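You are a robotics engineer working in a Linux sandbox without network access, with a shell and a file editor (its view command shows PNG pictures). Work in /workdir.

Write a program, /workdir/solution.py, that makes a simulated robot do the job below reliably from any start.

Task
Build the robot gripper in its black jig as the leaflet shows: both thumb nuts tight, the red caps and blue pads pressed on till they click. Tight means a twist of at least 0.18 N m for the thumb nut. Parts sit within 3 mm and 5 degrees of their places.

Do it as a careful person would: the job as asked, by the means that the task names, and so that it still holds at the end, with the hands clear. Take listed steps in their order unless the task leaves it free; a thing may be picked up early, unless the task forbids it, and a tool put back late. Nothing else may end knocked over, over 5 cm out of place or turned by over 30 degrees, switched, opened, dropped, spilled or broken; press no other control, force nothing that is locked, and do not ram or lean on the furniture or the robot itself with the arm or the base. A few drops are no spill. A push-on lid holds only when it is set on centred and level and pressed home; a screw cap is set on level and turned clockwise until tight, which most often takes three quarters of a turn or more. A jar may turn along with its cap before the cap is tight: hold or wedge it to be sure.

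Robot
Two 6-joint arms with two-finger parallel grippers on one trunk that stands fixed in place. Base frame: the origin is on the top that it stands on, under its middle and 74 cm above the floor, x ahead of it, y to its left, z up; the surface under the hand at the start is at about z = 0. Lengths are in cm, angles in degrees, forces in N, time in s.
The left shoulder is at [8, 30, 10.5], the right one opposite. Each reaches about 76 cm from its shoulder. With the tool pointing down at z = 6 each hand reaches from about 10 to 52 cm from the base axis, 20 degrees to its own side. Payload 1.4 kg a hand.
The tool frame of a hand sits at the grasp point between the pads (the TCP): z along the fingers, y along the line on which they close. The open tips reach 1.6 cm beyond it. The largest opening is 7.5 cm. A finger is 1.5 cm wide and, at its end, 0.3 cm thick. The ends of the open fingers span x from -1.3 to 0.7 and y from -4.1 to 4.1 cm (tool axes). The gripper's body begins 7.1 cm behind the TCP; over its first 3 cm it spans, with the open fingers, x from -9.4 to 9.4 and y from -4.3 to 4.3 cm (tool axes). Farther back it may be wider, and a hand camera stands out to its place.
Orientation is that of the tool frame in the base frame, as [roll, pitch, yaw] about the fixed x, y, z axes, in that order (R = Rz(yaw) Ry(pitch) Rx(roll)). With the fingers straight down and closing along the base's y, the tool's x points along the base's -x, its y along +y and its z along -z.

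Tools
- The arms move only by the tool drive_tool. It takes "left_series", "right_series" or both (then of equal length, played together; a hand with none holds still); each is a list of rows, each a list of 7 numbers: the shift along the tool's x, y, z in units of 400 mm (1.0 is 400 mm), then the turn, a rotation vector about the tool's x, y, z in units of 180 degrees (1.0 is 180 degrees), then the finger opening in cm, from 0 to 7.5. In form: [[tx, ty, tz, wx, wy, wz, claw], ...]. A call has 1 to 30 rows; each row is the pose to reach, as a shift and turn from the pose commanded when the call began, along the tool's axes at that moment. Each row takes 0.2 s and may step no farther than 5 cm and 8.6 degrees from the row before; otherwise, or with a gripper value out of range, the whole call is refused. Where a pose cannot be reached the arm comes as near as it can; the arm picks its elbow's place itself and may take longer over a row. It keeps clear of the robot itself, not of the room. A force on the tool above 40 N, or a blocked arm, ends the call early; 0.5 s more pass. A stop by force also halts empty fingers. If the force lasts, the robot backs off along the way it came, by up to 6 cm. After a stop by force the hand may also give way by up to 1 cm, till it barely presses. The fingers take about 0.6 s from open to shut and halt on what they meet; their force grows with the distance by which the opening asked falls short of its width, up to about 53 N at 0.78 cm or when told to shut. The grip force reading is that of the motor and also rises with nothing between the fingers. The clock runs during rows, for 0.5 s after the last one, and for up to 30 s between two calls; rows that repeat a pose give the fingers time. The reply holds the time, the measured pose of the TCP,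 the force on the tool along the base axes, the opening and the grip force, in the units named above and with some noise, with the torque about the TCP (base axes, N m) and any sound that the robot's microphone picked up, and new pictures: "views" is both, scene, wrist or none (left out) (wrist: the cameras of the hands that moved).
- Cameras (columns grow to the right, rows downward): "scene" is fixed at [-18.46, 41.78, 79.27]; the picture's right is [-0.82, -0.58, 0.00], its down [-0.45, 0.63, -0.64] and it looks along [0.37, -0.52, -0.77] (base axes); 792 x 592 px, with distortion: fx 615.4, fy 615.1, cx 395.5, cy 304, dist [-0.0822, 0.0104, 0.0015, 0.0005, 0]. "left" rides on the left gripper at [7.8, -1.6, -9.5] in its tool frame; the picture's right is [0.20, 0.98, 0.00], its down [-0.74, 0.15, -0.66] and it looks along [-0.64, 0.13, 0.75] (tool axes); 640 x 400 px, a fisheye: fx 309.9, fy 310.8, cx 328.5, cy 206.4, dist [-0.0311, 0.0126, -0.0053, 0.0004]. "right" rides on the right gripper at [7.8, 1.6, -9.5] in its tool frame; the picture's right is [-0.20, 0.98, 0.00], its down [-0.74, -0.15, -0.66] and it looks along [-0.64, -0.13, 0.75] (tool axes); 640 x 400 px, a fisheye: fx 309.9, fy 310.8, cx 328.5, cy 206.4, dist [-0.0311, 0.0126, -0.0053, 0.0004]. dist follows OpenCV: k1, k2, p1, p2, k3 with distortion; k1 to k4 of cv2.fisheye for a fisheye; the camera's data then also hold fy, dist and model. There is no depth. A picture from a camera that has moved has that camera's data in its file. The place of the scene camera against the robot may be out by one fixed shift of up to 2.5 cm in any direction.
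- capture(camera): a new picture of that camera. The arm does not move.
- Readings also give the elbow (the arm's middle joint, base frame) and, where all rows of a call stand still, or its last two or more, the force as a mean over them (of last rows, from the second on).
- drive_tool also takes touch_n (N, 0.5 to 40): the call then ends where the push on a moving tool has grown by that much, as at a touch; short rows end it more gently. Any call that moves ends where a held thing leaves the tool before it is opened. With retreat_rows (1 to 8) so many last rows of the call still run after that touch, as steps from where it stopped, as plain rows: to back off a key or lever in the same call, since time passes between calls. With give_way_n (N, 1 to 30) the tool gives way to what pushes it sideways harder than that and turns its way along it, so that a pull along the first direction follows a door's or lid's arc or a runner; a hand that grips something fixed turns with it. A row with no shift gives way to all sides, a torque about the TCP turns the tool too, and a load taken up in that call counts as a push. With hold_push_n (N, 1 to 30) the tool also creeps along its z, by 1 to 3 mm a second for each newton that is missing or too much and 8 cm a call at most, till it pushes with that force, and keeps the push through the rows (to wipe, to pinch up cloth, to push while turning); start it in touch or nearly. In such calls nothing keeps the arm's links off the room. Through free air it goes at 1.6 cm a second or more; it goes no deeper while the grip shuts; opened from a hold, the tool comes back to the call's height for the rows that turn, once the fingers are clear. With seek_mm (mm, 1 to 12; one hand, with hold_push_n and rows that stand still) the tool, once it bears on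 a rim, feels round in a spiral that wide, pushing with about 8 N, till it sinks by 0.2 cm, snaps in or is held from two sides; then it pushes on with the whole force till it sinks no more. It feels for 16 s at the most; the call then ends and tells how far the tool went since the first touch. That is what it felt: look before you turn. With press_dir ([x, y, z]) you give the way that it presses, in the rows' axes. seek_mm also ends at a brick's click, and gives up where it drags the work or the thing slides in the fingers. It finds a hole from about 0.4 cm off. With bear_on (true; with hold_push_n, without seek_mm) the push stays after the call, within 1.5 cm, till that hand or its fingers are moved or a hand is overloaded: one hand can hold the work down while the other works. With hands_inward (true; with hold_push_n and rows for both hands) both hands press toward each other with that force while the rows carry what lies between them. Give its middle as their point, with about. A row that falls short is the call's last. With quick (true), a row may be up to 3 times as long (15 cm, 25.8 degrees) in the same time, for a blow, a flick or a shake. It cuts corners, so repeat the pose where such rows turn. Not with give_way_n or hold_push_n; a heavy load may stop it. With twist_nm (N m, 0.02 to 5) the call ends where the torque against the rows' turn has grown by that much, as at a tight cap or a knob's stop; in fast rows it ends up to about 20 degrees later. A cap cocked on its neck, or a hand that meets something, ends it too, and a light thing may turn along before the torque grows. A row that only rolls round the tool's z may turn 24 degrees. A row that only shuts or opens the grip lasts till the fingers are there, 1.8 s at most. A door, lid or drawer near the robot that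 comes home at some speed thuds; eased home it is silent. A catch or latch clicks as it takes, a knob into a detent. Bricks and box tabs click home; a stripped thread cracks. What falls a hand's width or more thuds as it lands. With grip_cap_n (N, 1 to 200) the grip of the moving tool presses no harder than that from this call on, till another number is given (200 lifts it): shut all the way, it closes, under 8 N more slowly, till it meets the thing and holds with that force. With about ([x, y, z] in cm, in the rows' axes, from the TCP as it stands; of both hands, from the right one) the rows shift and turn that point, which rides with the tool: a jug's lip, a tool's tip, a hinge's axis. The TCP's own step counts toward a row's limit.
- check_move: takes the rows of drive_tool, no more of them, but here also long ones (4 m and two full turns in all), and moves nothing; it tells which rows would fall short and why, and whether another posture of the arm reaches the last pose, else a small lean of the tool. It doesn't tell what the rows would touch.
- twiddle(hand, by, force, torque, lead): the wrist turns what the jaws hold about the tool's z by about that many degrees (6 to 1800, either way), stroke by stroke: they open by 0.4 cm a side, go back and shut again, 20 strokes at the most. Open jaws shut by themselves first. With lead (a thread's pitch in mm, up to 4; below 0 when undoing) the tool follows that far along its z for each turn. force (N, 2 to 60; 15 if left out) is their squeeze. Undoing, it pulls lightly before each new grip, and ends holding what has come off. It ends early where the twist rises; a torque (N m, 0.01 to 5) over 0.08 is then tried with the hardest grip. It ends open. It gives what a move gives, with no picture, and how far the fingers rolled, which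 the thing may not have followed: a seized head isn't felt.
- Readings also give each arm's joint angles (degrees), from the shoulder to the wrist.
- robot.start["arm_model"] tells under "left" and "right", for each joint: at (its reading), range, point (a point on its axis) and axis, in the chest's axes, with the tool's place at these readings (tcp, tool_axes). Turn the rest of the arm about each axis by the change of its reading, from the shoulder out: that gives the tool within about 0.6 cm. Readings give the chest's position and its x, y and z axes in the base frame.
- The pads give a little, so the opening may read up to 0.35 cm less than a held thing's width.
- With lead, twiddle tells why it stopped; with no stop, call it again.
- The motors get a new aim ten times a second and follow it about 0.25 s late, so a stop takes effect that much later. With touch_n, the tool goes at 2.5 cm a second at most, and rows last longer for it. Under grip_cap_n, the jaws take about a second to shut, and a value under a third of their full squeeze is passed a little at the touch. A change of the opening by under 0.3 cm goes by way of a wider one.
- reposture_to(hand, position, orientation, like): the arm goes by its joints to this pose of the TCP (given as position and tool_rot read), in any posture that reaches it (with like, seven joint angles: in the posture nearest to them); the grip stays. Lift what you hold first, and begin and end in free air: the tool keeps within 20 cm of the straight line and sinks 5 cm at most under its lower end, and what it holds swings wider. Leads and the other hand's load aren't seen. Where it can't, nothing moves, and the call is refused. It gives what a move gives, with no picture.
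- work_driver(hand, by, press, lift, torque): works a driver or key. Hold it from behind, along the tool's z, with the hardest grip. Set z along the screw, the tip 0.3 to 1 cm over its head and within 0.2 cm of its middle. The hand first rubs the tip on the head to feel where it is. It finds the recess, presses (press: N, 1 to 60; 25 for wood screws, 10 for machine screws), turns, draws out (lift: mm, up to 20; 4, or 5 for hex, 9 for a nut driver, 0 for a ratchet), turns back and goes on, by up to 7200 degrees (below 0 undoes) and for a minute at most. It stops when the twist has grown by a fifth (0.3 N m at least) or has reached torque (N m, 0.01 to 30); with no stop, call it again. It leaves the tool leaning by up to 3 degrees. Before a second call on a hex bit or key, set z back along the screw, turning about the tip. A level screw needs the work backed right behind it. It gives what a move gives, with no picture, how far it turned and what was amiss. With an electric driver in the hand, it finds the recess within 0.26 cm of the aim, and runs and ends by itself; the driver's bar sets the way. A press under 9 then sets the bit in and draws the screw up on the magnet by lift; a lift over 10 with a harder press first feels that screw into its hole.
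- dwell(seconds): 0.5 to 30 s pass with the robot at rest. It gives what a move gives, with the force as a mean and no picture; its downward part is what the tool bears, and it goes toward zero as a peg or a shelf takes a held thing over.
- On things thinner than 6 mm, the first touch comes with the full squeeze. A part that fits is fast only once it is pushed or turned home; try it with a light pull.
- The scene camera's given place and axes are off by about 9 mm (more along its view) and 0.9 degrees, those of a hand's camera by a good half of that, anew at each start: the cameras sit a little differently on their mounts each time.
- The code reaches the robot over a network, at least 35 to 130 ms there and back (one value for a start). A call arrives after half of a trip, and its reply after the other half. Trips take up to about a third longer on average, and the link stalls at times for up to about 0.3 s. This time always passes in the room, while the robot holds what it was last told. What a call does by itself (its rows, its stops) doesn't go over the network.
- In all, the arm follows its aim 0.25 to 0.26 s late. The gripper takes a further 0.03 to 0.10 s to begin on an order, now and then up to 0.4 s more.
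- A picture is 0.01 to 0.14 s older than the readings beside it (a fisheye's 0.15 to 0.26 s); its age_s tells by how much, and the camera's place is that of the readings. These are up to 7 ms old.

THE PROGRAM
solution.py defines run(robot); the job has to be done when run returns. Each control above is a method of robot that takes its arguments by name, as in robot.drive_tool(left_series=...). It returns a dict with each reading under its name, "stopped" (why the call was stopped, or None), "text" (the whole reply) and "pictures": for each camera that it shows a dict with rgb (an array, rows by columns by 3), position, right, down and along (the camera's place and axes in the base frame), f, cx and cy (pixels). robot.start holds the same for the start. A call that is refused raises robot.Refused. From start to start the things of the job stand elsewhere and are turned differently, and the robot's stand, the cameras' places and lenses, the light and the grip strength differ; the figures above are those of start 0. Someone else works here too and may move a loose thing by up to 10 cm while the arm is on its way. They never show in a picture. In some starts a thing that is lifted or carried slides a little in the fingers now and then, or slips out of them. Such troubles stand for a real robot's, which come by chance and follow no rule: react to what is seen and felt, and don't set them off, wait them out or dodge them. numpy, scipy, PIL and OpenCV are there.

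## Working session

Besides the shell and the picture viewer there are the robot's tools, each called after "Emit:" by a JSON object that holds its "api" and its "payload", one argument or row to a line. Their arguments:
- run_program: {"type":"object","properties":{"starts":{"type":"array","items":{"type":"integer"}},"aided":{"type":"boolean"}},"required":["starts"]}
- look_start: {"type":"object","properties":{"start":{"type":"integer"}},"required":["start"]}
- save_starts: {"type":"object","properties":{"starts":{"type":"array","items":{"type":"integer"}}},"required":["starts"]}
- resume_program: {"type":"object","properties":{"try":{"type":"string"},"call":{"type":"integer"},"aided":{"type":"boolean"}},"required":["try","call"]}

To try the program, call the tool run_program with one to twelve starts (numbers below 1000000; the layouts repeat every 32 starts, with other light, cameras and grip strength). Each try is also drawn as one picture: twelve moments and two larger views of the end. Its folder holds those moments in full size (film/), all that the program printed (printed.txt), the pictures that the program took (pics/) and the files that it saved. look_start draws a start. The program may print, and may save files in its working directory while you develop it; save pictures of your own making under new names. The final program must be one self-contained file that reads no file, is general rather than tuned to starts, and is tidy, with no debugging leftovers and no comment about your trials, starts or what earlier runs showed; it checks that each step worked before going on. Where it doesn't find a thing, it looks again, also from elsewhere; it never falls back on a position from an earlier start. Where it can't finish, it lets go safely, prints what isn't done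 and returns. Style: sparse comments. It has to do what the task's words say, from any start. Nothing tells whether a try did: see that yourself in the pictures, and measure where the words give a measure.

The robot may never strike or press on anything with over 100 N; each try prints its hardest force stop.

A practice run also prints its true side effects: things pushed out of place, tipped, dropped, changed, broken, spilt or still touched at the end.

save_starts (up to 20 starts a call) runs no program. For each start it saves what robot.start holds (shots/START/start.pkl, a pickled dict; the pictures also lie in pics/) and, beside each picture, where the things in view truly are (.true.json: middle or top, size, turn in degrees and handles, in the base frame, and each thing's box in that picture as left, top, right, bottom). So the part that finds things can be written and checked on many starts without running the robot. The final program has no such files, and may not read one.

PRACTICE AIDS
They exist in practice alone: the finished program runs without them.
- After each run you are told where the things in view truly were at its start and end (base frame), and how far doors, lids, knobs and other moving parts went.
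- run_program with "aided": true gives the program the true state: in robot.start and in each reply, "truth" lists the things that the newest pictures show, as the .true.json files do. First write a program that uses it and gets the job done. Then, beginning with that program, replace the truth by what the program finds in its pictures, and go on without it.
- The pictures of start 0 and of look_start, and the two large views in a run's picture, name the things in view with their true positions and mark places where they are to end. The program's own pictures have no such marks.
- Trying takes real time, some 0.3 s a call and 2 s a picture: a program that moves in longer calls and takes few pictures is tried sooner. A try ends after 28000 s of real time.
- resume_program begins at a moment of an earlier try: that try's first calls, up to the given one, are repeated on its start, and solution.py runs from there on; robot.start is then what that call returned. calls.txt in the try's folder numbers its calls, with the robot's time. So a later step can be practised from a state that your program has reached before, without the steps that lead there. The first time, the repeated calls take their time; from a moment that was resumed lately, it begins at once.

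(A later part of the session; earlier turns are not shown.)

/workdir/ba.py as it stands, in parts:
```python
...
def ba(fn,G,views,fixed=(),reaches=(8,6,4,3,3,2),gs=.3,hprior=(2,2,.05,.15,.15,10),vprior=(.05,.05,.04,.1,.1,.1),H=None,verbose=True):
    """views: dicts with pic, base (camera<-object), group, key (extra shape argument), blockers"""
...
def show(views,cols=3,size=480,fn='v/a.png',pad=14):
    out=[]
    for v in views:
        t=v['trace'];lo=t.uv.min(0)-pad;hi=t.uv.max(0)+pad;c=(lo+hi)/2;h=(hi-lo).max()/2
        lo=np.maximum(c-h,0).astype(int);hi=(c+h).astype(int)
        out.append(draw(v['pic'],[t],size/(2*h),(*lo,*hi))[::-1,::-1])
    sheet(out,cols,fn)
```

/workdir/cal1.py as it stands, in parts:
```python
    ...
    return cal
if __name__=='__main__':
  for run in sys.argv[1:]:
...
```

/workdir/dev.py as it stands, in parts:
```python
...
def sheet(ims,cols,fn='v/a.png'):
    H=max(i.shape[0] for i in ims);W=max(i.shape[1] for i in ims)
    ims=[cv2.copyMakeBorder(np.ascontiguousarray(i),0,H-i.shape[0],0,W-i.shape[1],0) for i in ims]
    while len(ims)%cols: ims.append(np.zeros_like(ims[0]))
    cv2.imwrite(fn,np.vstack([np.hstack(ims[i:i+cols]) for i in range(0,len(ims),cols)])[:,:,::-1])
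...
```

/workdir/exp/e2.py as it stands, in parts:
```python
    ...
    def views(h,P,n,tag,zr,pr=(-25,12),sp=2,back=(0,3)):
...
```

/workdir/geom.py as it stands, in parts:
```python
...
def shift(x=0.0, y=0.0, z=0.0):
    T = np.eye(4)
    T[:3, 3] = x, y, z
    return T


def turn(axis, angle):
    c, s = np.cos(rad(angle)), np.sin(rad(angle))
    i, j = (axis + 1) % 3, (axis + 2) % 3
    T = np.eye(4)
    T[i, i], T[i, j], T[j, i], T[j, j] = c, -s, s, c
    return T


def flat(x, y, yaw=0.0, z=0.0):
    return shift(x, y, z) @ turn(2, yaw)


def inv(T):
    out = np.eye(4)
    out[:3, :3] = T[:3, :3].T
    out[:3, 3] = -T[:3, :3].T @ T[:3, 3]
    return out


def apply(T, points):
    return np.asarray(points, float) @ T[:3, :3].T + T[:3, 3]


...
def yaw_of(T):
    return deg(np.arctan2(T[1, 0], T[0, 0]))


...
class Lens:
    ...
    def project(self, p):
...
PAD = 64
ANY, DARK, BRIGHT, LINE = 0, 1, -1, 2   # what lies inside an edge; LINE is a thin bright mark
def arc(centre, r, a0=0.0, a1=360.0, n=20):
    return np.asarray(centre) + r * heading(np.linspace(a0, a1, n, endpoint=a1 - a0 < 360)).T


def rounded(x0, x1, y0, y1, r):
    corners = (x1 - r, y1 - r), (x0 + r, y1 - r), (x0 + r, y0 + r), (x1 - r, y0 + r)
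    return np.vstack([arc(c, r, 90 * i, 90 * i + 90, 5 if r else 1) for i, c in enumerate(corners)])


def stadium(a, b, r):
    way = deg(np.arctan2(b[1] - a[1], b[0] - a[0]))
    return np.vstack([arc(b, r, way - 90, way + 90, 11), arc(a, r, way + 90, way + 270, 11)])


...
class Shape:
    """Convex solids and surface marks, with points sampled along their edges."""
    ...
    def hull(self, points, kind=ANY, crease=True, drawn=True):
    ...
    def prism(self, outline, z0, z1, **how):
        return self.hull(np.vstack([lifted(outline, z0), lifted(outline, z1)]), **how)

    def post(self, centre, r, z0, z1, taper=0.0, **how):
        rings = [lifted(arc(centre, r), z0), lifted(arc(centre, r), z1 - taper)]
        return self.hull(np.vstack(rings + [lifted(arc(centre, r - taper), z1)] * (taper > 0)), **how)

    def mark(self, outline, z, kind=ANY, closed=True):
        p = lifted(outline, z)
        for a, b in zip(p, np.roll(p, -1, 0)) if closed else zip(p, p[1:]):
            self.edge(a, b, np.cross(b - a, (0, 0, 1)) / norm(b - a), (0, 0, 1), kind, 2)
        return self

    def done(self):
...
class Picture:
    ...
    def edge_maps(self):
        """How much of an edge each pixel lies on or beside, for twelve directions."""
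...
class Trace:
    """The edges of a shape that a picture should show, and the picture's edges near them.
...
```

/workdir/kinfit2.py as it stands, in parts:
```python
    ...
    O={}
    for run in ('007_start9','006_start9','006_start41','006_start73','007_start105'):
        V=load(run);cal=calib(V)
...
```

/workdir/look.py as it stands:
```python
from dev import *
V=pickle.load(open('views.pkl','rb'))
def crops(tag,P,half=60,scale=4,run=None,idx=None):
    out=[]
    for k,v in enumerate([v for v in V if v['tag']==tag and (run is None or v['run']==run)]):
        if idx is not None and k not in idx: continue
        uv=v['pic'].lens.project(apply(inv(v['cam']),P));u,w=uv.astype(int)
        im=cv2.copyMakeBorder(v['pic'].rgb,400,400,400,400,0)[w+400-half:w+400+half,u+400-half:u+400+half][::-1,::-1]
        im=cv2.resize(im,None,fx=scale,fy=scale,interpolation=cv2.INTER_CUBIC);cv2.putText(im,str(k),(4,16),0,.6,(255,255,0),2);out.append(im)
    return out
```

View /workdir/v/a.png

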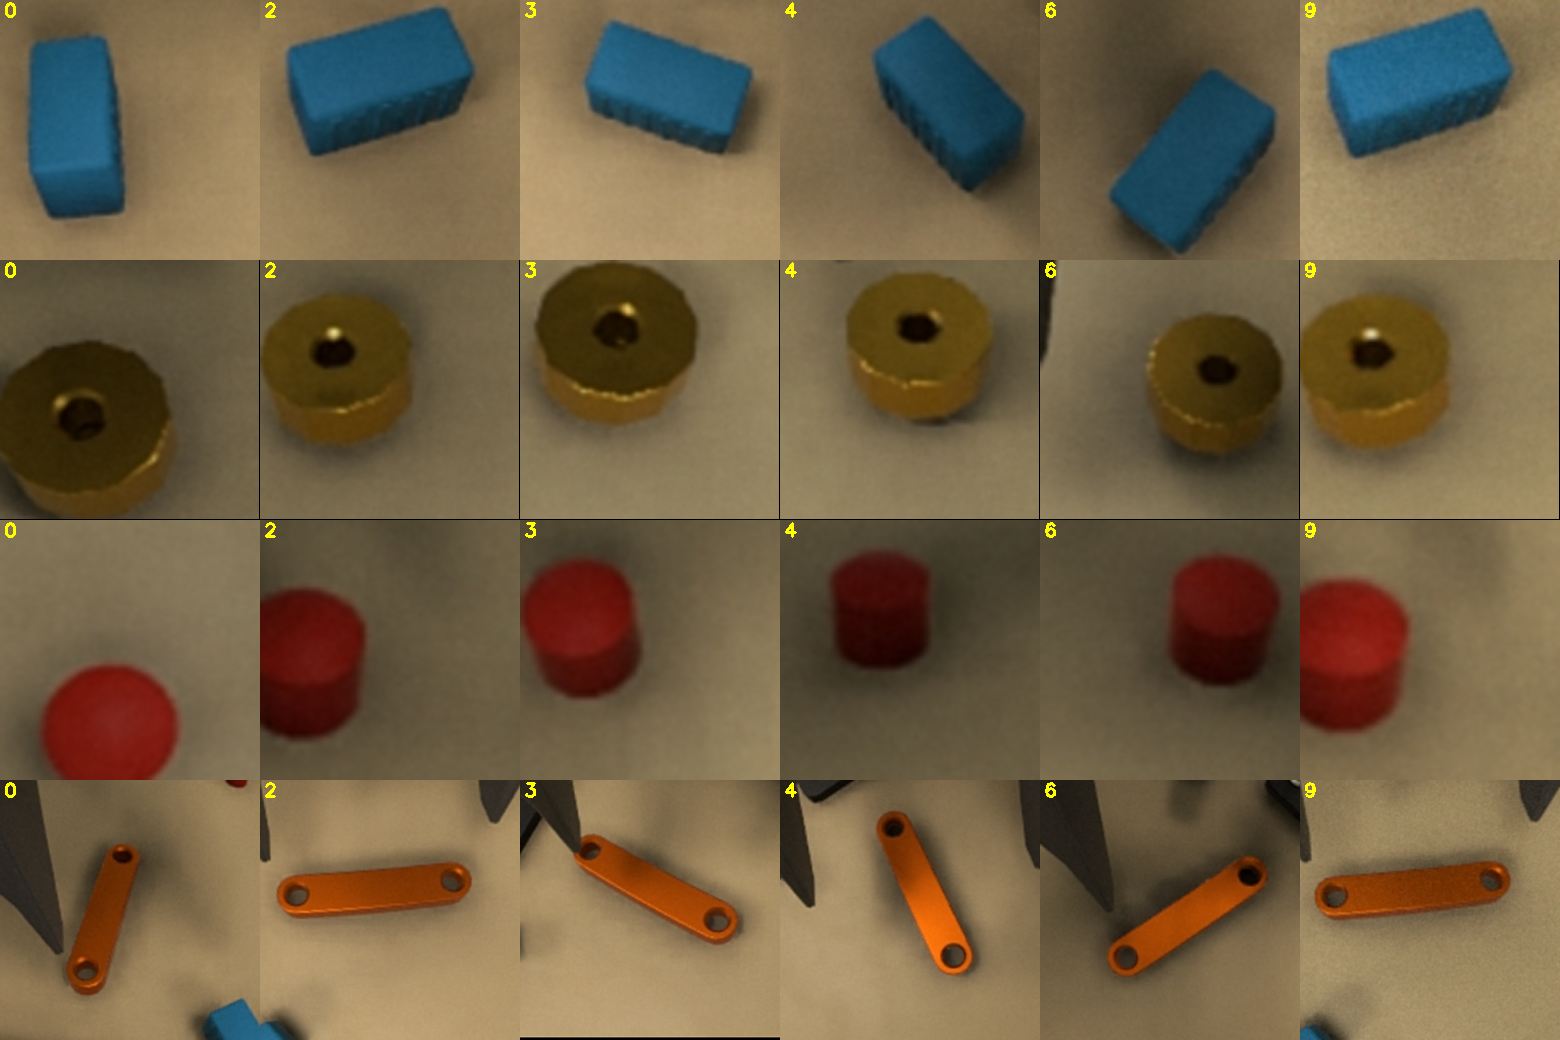

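View /workdir/v/b.png

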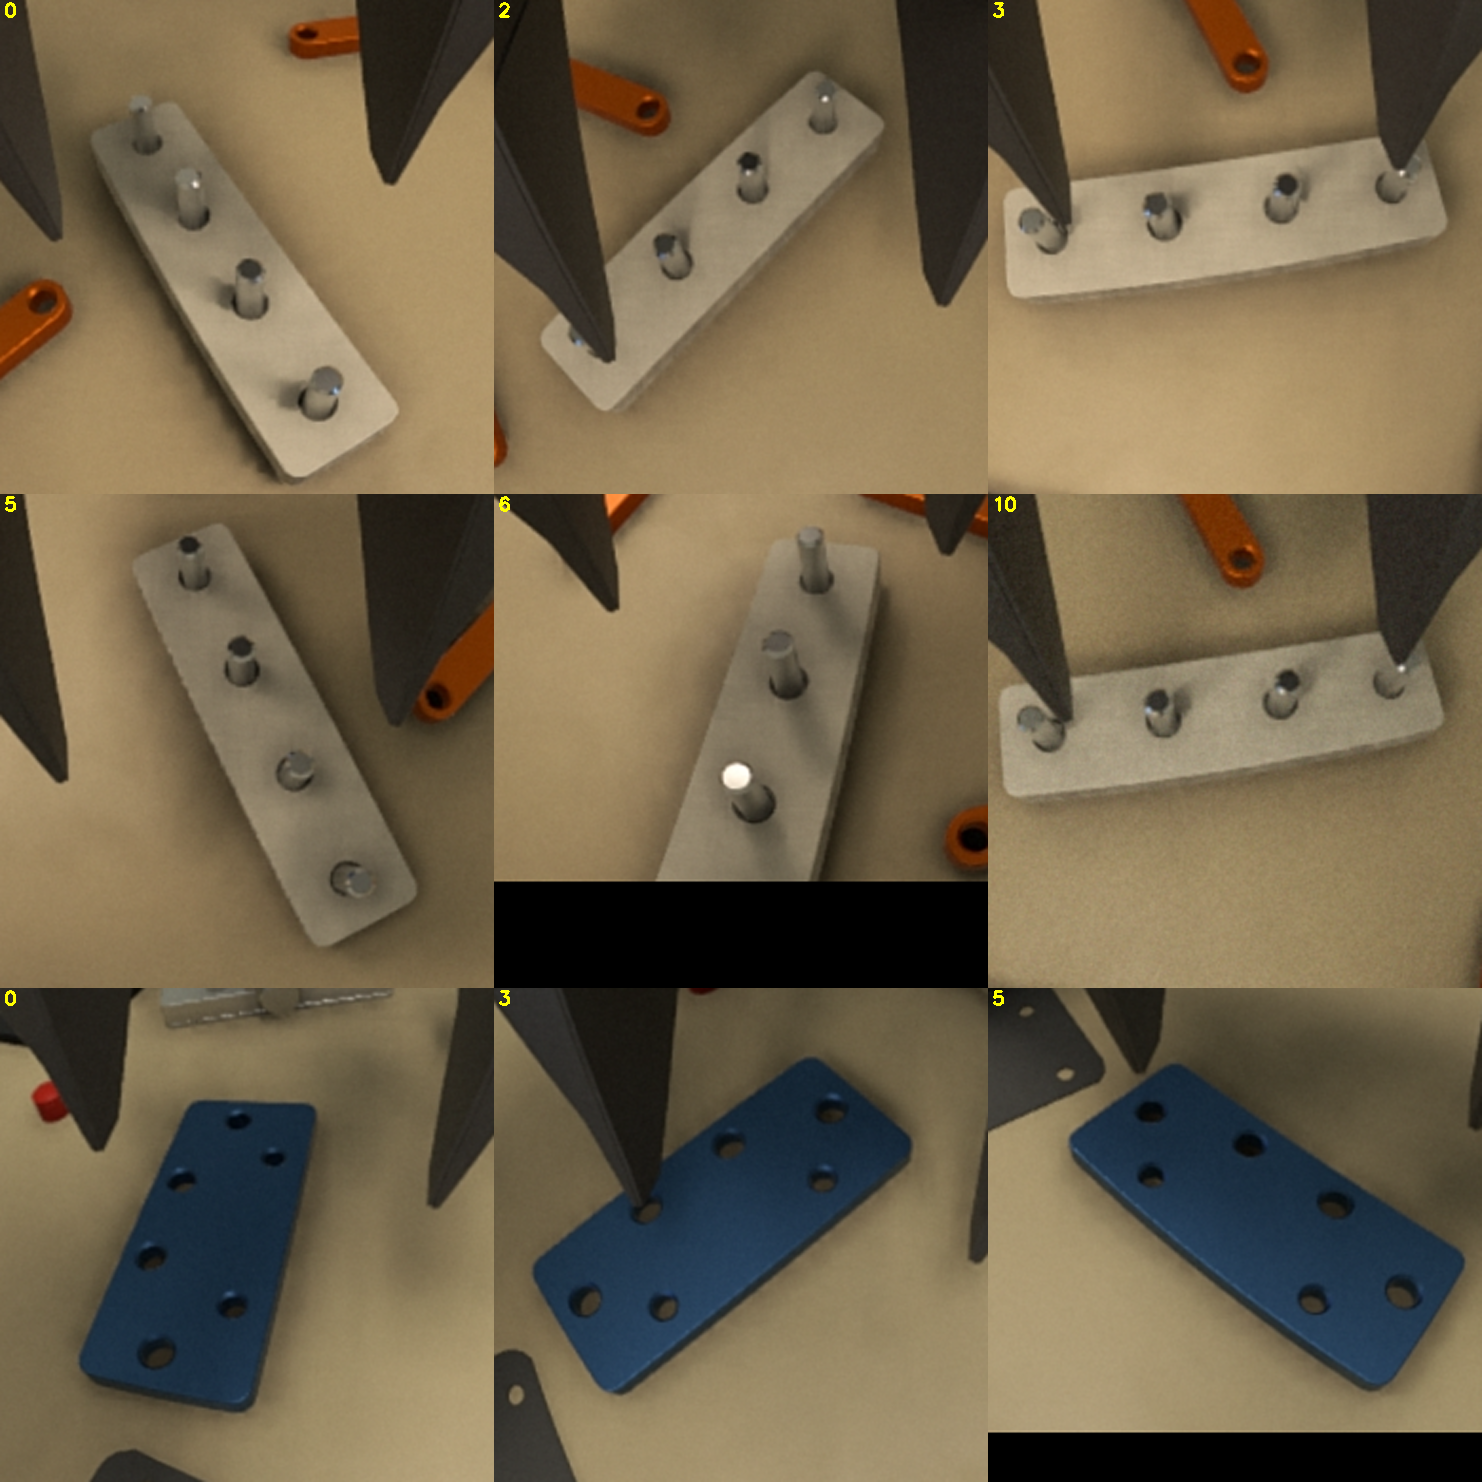

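```bash
cd /workdir && cat > m_parts.py <<'EOF'
from ba import *
import sys
def grip(w):
    s=Shape()
    for side in (1,-1):
        ring=lambda xs,ys,z:[(x,side*(w/2+y),z) for x in xs for y in ys]
        tip,neck,root=ring((.6,-.6),(0,.27),1.31),ring((.6,-2.91),(.07,.755),-1.35),ring((.63,-6.75),(.35,2.46),-5.5)
        s.hull(np.array(tip+neck),DARK,False).hull(np.array(neck+root),DARK,False)
    return s.prism(rounded(-10,.9,-7,7,0),-9,-5.4,drawn=False).done()
GR=grip(7.5)
def palm(G):
    s=Shape();s.prism(rounded(-G['w'],G['w'],-G['d'],G['d'],G['r']),0,G['h'])
    s.prism(rounded(-G['bw'],G['bw'],G['b0'],G['b1'],0),G['h'],G['bh'])
    for m in (1,-1):
        for c in ((m*G['x1'],G['y1']),(m*G['x2'],G['y2'])): s.mark(arc(c,G['hr']),G['h'])
        c=(m*G['sx'],G['sy']);s.post(c,G['r1'],G['h'],G['z1']).post(c,G['r2'],G['z1'],G['z2'])
    return s.done()
def finger(G):
    s=Shape();o=(G['ox'],G['oy']);h=G['h']
    s.prism(stadium((0,0),o,G['r']),0,h).prism(rounded(-G['w'],G['w'],0,G['y1'],0),0,h).prism(rounded(-G['w'],G['w'],G['y1'],G['y2'],0),0,G['h2'])
    s.prism(rounded(-G['bw'],G['bw'],G['b0'],G['b1'],0),G['h2'],G['bh'])
    for c in ((0,0),o): s.post(c,G['pr'],h,G['ph'],.08)
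    s.mark(arc(np.array(o)/2,G['hr']),h).mark(arc((0,G['hy']),G['hr']),h)
    return s.done()
def cover(G):
    s=Shape();s.prism(rounded(-G['w'],G['w'],-G['d'],G['d'],G['r']),0,G['h'])
    for m in (1,-1):
        for c,r in (((m*G['x1'],G['y1']),G['hr']),((m*G['x2'],G['y2']),G['hr']),((m*G['sx'],G['sy']),G['sr'])): s.mark(arc(c,r),G['h'])
    return s.done()
def link(G):
    s=Shape();s.prism(stadium((0,-G['l']),(0,G['l']),G['r']),0,G['h'],crease=False)
    for m in (1,-1): s.mark(arc((0,m*G['hl']),G['hr']),G['h'])
    return s.done()
def pad(G): return Shape().prism(rounded(-G['w'],G['w'],-G['d'],G['d'],G['r']),G['z'],G['h'],crease=False).done()
def cap(G): return Shape().post((0,0),G['r'],G['z'],G['h'],G['t'],crease=False).done()
def nut(G): return Shape().post((0,0),G['r'],G['z'],G['h'],G['t'],crease=False).mark(arc((0,0),G['hr']),G['h']).done()
def rack(G):
    s=Shape();s.prism(rounded(-G['w'],G['w'],-G['d'],G['d'],G['r']),0,G['h'])
    for k in (-1.5,-.5,.5,1.5): s.mark(arc((k*G['p'],0),G['hr']),G['h']).post((k*G['p'],0),G['pr'],G['h'],G['ph'],.08)
    return s.done()
M=dict(palm=(palm,dict(w=5.8,d=2.5,r=.5,h=1.4,bw=1.7,b0=-2.5,b1=-1.7,bh=2.4,x1=1.6,y1=1.55,x2=4.75,y2=.3,hr=.47,sx=2.95,sy=-1.4,r1=.55,z1=2.4,r2=.3,z2=4.1),(14.6,-2.1)),
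finger=(finger,dict(ox=3.15,oy=-1.2,h=1.3,r=.85,w=.75,y1=4.4,y2=7.65,h2=.4,bw=.2,b0=5.3,b1=7.3,bh=1.7,pr=.4,ph=3.3,hr=.38,hy=2.9),(40.5,13.8)),
cover=(cover,dict(w=5.8,d=2.5,r=.5,h=.8,x1=1.6,y1=1.55,x2=4.75,y2=.3,hr=.5,sx=2.95,sy=-1.4,sr=.42),(10.2,12.8)),
link=(link,dict(l=3.1,r=.8,h=1.,hl=3.1,hr=.47),(24.6,-20.2)),pad=(pad,dict(w=.75,d=1.5,r=.15,z=0.,h=2.),(19.2,-14.1)),cap=(cap,dict(r=.75,z=0.,h=1.4,t=.08),(20.2,9.3)),
nut=(nut,dict(r=1.3,z=.4,h=1.5,t=.06,hr=.33),(30.2,20.2)),rack=(rack,dict(w=6.9,d=1.6,r=.4,h=1.6,p=3.6,hr=.5,pr=.4,ph=3.7),(34.5,-29.1)))
def locate(S,views,xy,R=4):
    xs=np.arange(-R,R+.01,.15);X,Y=np.meshgrid(xs,xs);D=np.stack([X,Y,0*X],-1).reshape(-1,1,3);best=(0,)
    c=(S.points.min(0)+S.points.max(0))/2
    for yaw in range(0,360,4):
        P=flat(*xy,yaw)@shift(-c[0],-c[1]);tot=0
        for v in views:
            t=Trace(v['pic'],S,inv(v['cam'])@P,every=4)
            if len(t.p)<3: continue
            ways=np.round(np.arctan2(t.normal[:,1],t.normal[:,0])*12/np.pi).astype(int)%12
            uv=np.round(v['pic'].lens.project(apply(inv(v['cam']),apply(P,t.p)+D))).astype(int).clip(-60,[690,450])+PAD
            tot=tot+v['pic'].edge_maps()[ways,uv[...,1],uv[...,0]].mean(1)
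        k=tot.argmax()
        if tot[k]>best[0]: best=(tot[k],shift(*D[k,0])@P)
    return best[1]
if __name__=='__main__':
  shown=[]
  for tag in sys.argv[1:]:
    fn,G,xy=M[tag];S=fn(G);views=[];print('==',tag)
    for run in ('007_start9','007_start105'):
        vs=[v for v in V if v['tag']==tag and v['run']==run]
        P=locate(S,vs[1:6:2],apply(turn(2,-2.6),(*xy,0))[:2],2.5);print(P[:2,3],yaw_of(P))
        views+=[dict(pic=v['pic'],base=inv(v['cam'])@P,group=run[4:],blockers=[(GR,inv(v['mount']),.15)]) for v in vs]
        for v in vs: v['pic'].maps=None
    ba(fn,G,views,hprior=(2,2,.06,.15,.15,10))
    shown+=[views[k] for k in (0,3,11)]
  show(shown)
EOF
time python m_parts.py palm finger rack
```

```text
== palm
[15.44 -2.86] -152.0
[15.44 -2.86] -152.0
support [0.72 0.75 0.76 0.77]
w=5.917(11) d=2.541(5) r=0.485(24) h=0.210(21) bw=1.600(9) b0=-2.545(10) b1=-1.785(9) bh=1.232(25) x1=1.637(8) y1=1.559(8) x2=4.822(11) y2=0.323(8) hr=0.508(4) sx=2.998(7) sy=-1.400(7) r1=0.628(5) z1=1.290(26) r2=0.298(5) z2=2.910(28)
start105 [-0.03 -0.05  0.72  0.01  0.02 -1.5 ]
start9 [-0.09 -0.05  0.7   0.   -0.02 -1.48]
== finger
[39.86 14.66] -108.00000000000001
[39.86 14.66] -108.00000000000001
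support [0.64 0.67 0.71 0.73]
ox=3.104(11) oy=-1.204(9) h=1.307(14) r=0.895(4) w=0.799(4) y1=4.281(13) y2=7.604(19) h2=0.516(19) bw=0.241(6) b0=5.026(15) b1=7.054(22) bh=1.808(18) pr=0.393(6) ph=3.241(24) hr=0.352(6) hy=2.753(14)
start105 [ 0.03  0.03  0.04  0.03 -0.08 -1.82]
start9 [-0.02  0.04  0.01  0.04 -0.07 -1.76]
== rack
[ 34.09 -30.29] -87.99999999999999
[ 34.09 -30.29] 92.0
support [0.73 0.76 0.77 0.8 ]
w=7.234(14) d=1.847(4) r=0.474(28) h=0.256(22) p=3.732(8) hr=0.573(4) pr=0.379(5) ph=2.441(28)
start105 [-0.15  0.04  0.75 -0.01  0.11 -1.18]
start9 [ 0.13  0.01  0.79  0.02 -0.09 -1.09]
real	0m30.075s
user	0m28.585s
sys	0m1.635s
```

View /workdir/v/a.png

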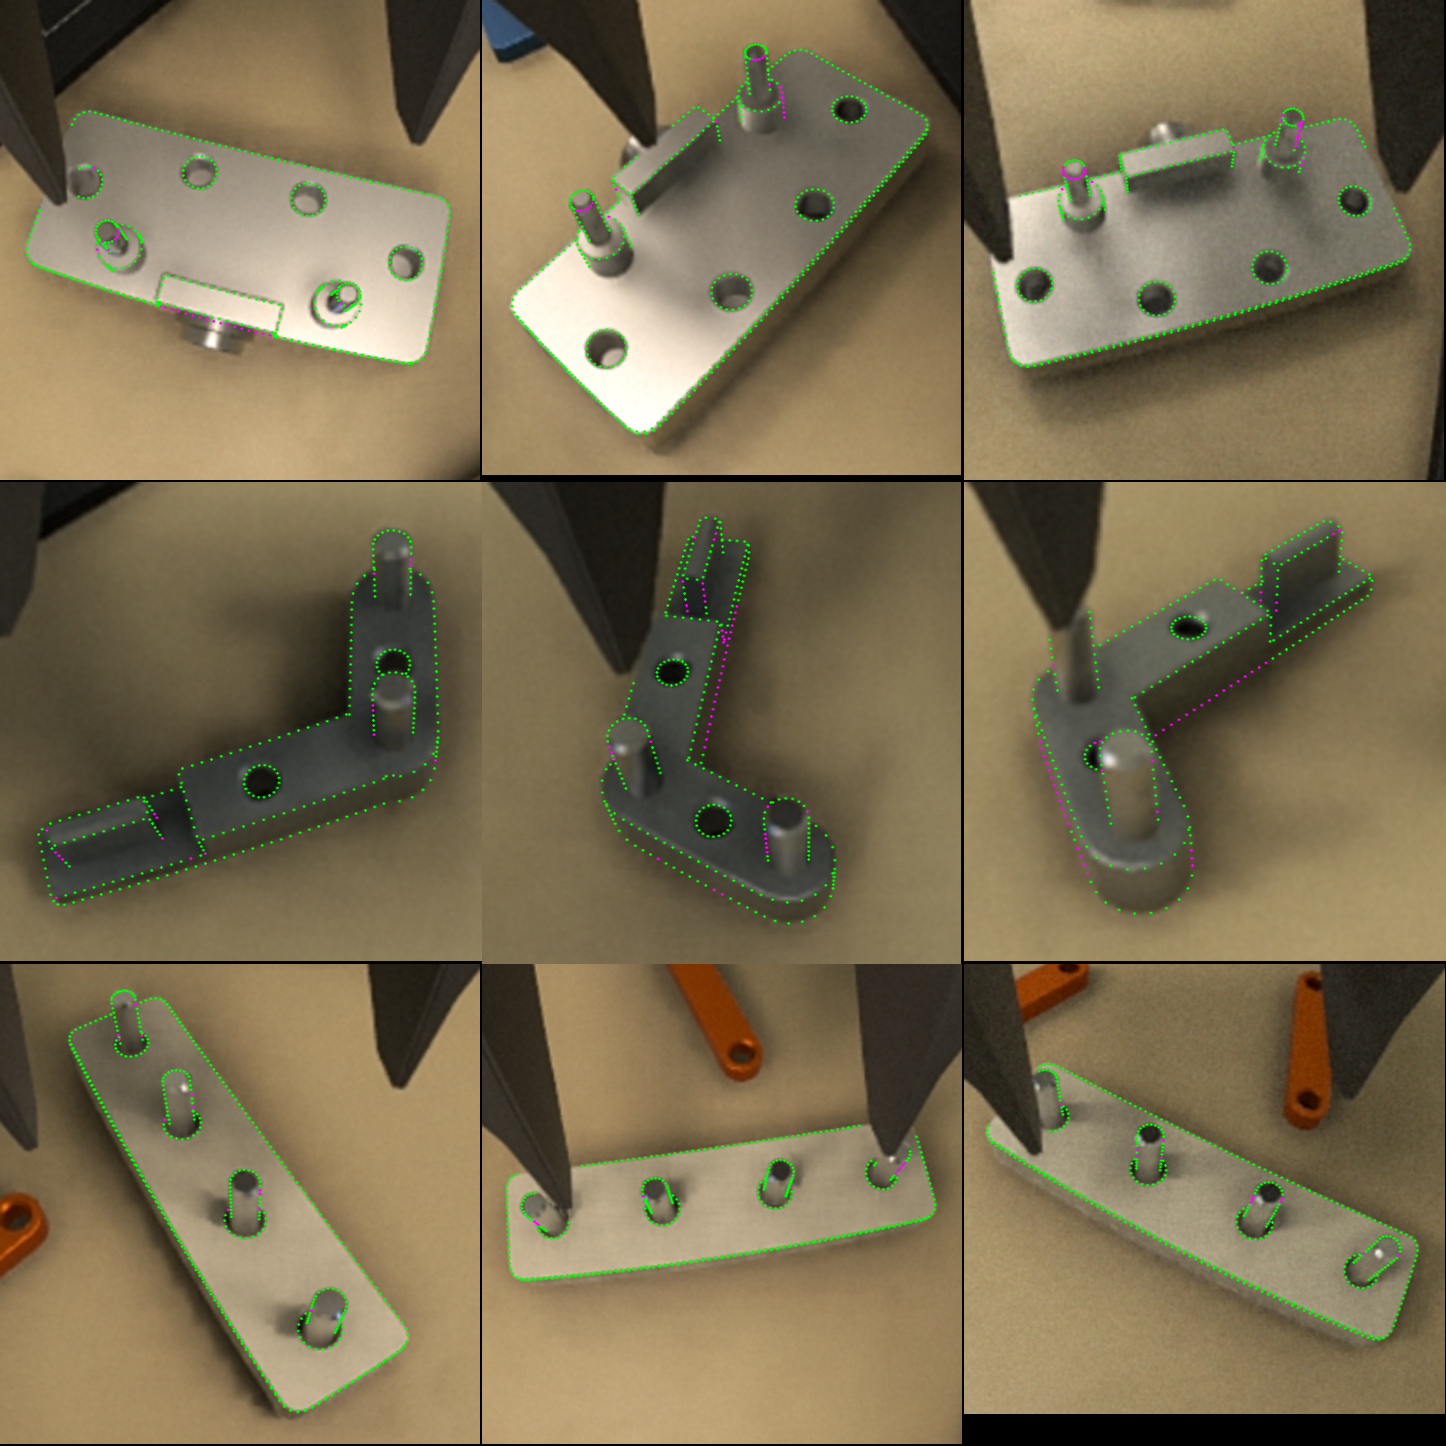

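```bash
cd /workdir && python - <<'EOF'
s=open('m_parts.py').read()
s=s.replace("s=Shape();s.prism(rounded(-G['w'],G['w'],-G['d'],G['d'],G['r']),0,G['h'])\n    s.prism(rounded(-G['bw']","s=Shape();o=rounded(-G['w'],G['w'],-G['d'],G['d'],G['r']);s.prism(o,0,G['h'],drawn=False).mark(o,G['h'])\n    s.prism(rounded(-G['bw']")
s=s.replace("s=Shape();s.prism(rounded(-G['w'],G['w'],-G['d'],G['d'],G['r']),0,G['h'])\n    for k in","s=Shape();o=rounded(-G['w'],G['w'],-G['d'],G['d'],G['r']);s.prism(o,0,G['h'],drawn=False).mark(o,G['h'])\n    for k in")
s=s.replace("hprior=(2,2,.06,.15,.15,10)","hprior=(2,2,.03 if tag in ('palm','rack') else .1,.15,.15,10),fixed=('z',) if tag in('pad','cap') else ()")
open('m_parts.py','w').write(s)
EOF
python m_parts.py palm rack; python m_parts.py cover link pad cap nut
```

```text
== palm
[15.59 -2.86] -152.0
[15.44 -2.86] -152.0
support [0.72 0.75 0.75 0.77]
w=5.781(12) d=2.486(6) r=0.486(26) h=1.392(39) bw=1.561(9) b0=-2.492(10) b1=-1.753(9) bh=2.374(40) x1=1.599(8) y1=1.511(8) x2=4.707(12) y2=0.307(8) hr=0.497(4) sx=2.924(7) sy=-1.380(7) r1=0.610(5) z1=2.424(41) r2=0.296(5) z2=3.991(40)
start105 [-0.02  0.04  0.01 -0.06 -0.01 -1.51]
start9 [ 0.04 -0.02 -0.01 -0.06 -0.07 -1.49]
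== rack
[ 34.09 -30.29] 92.0
[ 33.94 -30.29] -87.99999999999999
support [0.74 0.76 0.78 0.8 ]
w=7.003(17) d=1.798(5) r=0.479(30) h=1.627(43) p=3.610(9) hr=0.556(4) pr=0.369(5) ph=3.727(43)
start105 [ 0.12  0.06 -0.02  0.   -0.12 -1.19]
start9 [-0.1   0.05  0.02 -0.02  0.11 -1.1 ]
== cover
[11.72 12.52] -80.00000000000003
[11.87 12.52] -80.00000000000003
support [0.73 0.74 0.76 0.79]
w=5.898(14) d=2.606(7) r=0.861(22) h=0.110(14) x1=1.599(10) y1=1.575(11) x2=4.711(14) y2=0.378(10) hr=0.460(5) sx=2.907(11) sy=-1.347(10) sr=0.366(7)
start105 [ 0.03 -0.11  0.58  0.26 -0.62 -0.04]
start9 [ 0.03  0.06  0.56  0.3  -0.5   0.14]
== link
[ 24.61 -21.1 ] 168.0
[ 24.61 -21.1 ] 168.0
support [0.61 0.79 0.8  0.83]
l=3.117(10) r=0.777(4) h=0.814(34) hl=3.112(9) hr=0.465(5)
start105 [ 0.04 -0.03  0.04  0.02  0.06 -0.81]
start9 [ 0.03 -0.05  0.09  0.05  0.01 -0.72]
== pad
[ 19.49 -14.76] 24.000000000000004
[ 19.49 -14.76] -156.00000000000003
support [0.83 0.84 0.84 0.85]
w=0.753(6) d=1.502(9) r=0.187(29) h=1.766(36)
start105 [ 0.04  0.    0.07 -0.01  0.   -1.05]
start9 [-0.02  0.02  0.06  0.    0.01 -0.92]
== cap
[21.55  8.72] 160.0
[21.55  8.72] 104.0
support [0.82 0.82 0.83 0.83]
r=0.733(6) h=1.254(127) t=0.134(132)
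start105 [-0.09  0.01  0.06  0.   -0.01  1.59]
start9 [-0.03  0.05  0.01 -0.01 -0.01  1.66]
== nut
[32.04 19.16] 52.0
[32.04 19.16] 44.0
support [0.78 0.79 0.79 0.81]
r=1.245(6) z=0.531(75) h=1.539(215) t=0.021(215) hr=0.330(300)
start105 [-0.07  0.01  0.01  0.01 -0.   -0.52]
start9 [-0.07  0.05  0.01  0.01  0.    0.74]
```

View /workdir/v/a.png

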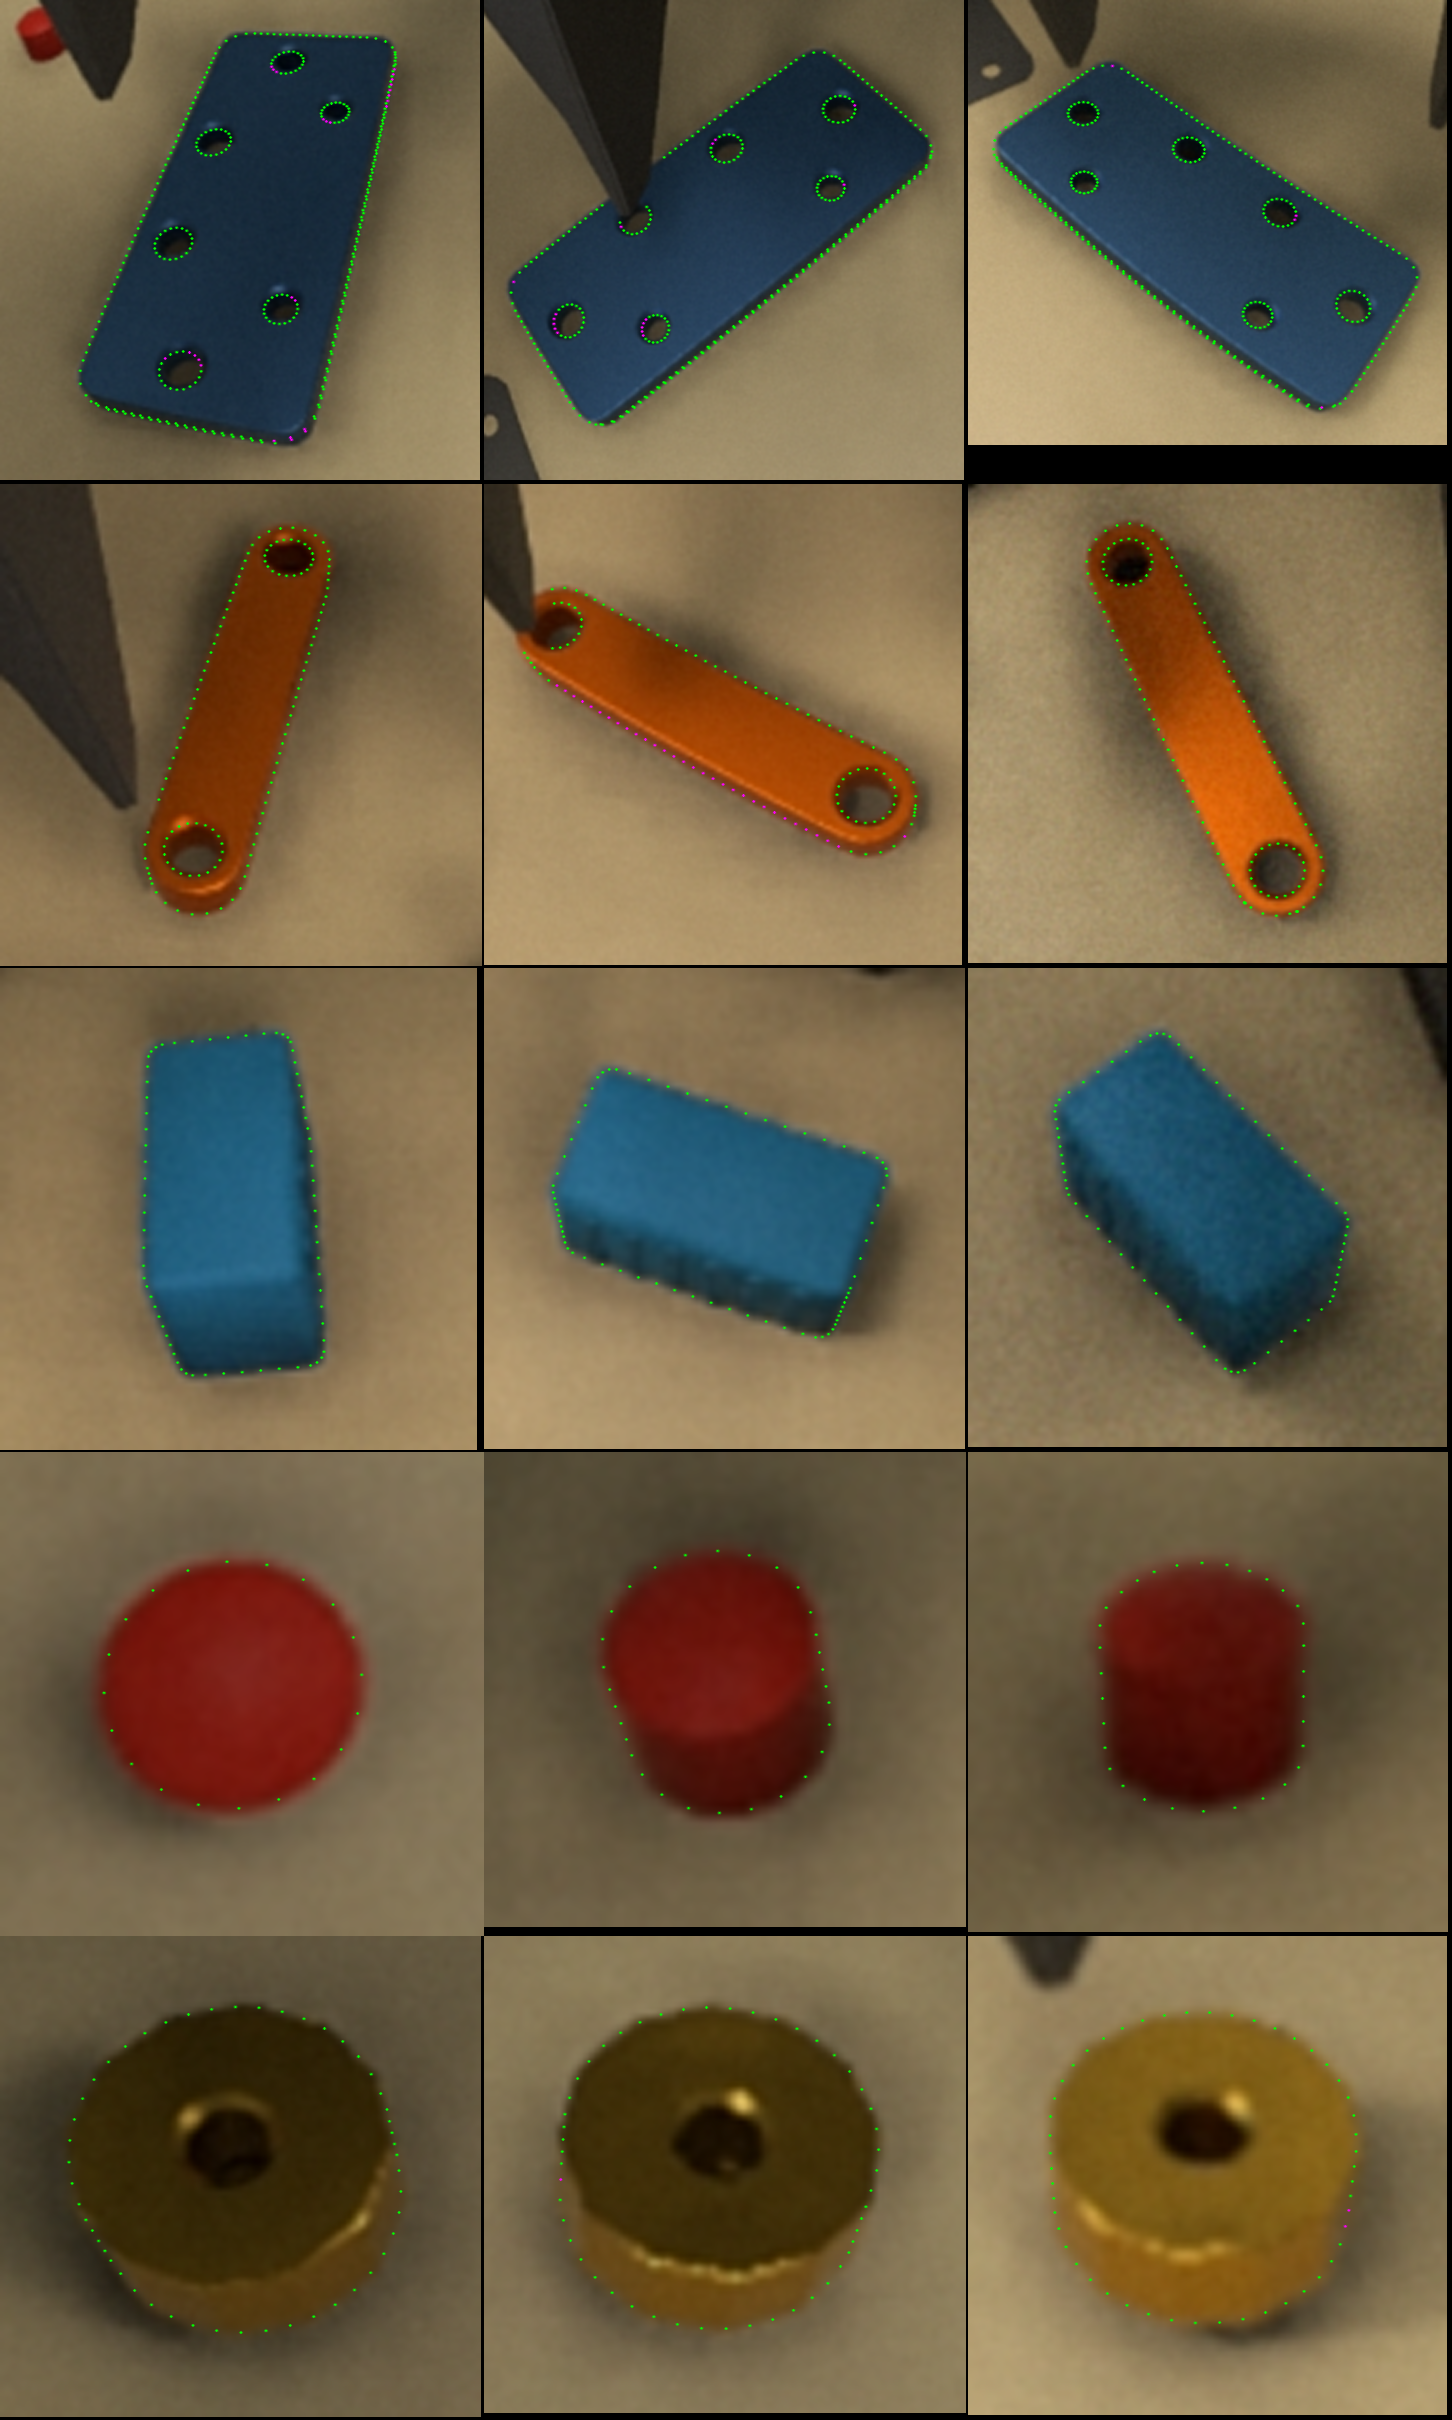

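```bash
cd /workdir && python - <<'EOF'
s=open('m_parts.py').read()
s=s.replace("s=Shape();s.prism(rounded(-G['w'],G['w'],-G['d'],G['d'],G['r']),0,G['h'])\n    for m in","s=Shape();s.prism(rounded(-G['w'],G['w'],-G['d'],G['d'],G['r']),0,G['h'],crease=False)\n    for m in")
s=s.replace("Shape().post((0,0),G['r'],G['z'],G['h'],G['t'],crease=False).mark(arc((0,0),G['hr']),G['h'])","Shape().post((0,0),G['r'],G['z'],G['h'],crease=False).mark(arc((0,0),G['hr']),G['h'])").replace("t=.06,hr","hr")
s=s.replace("G['h'],G['t'],crease=False).done()","G['h'],crease=False).done()").replace(",t=.08)",")")
open('m_parts.py','w').write(s)
EOF
python m_parts.py cover cap nut; python - <<'EOF'
from look import *
J=V[0]['jig']
sheet(crops('view',apply(J,(0,-2,0)),150,2.4,idx=(1,6,15,21)),2)
EOF
```

```text
== cover
[11.87 12.52] -80.00000000000003
[11.87 12.52] -80.00000000000003
support [0.8  0.81 0.81 0.83]
w=5.755(14) d=2.472(8) r=0.510(26) h=0.703(27) x1=1.591(10) y1=1.448(11) x2=4.670(13) y2=0.249(11) hr=0.459(5) sx=2.889(11) sy=-1.449(11) sr=0.364(6)
start105 [ 0.01 -0.11  0.2   0.04 -0.26  0.05]
start9 [-0.01 -0.09  0.18  0.04 -0.14  0.26]
== cap
[21.55  8.72] 119.99999999999999
[21.55  8.72] 119.99999999999999
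support [0.82 0.83 0.83 0.83]
r=0.732(6) h=1.130(28)
start105 [-0.08  0.03  0.06 -0.   -0.   -2.22]
start9 [-0.06  0.02  0.01  0.   -0.01 -1.89]
== nut
[32.04 19.16] 52.0
[32.04 19.16] 128.0
support [0.75 0.77 0.78 0.8 ]
r=1.261(6) z=0.571(73) h=1.472(71) hr=0.330(7)
start105 [ 0.    0.07  0.01 -0.02  0.03  0.06]
start9 [-0.07  0.05  0.01 -0.02 -0.01  1.31]
```

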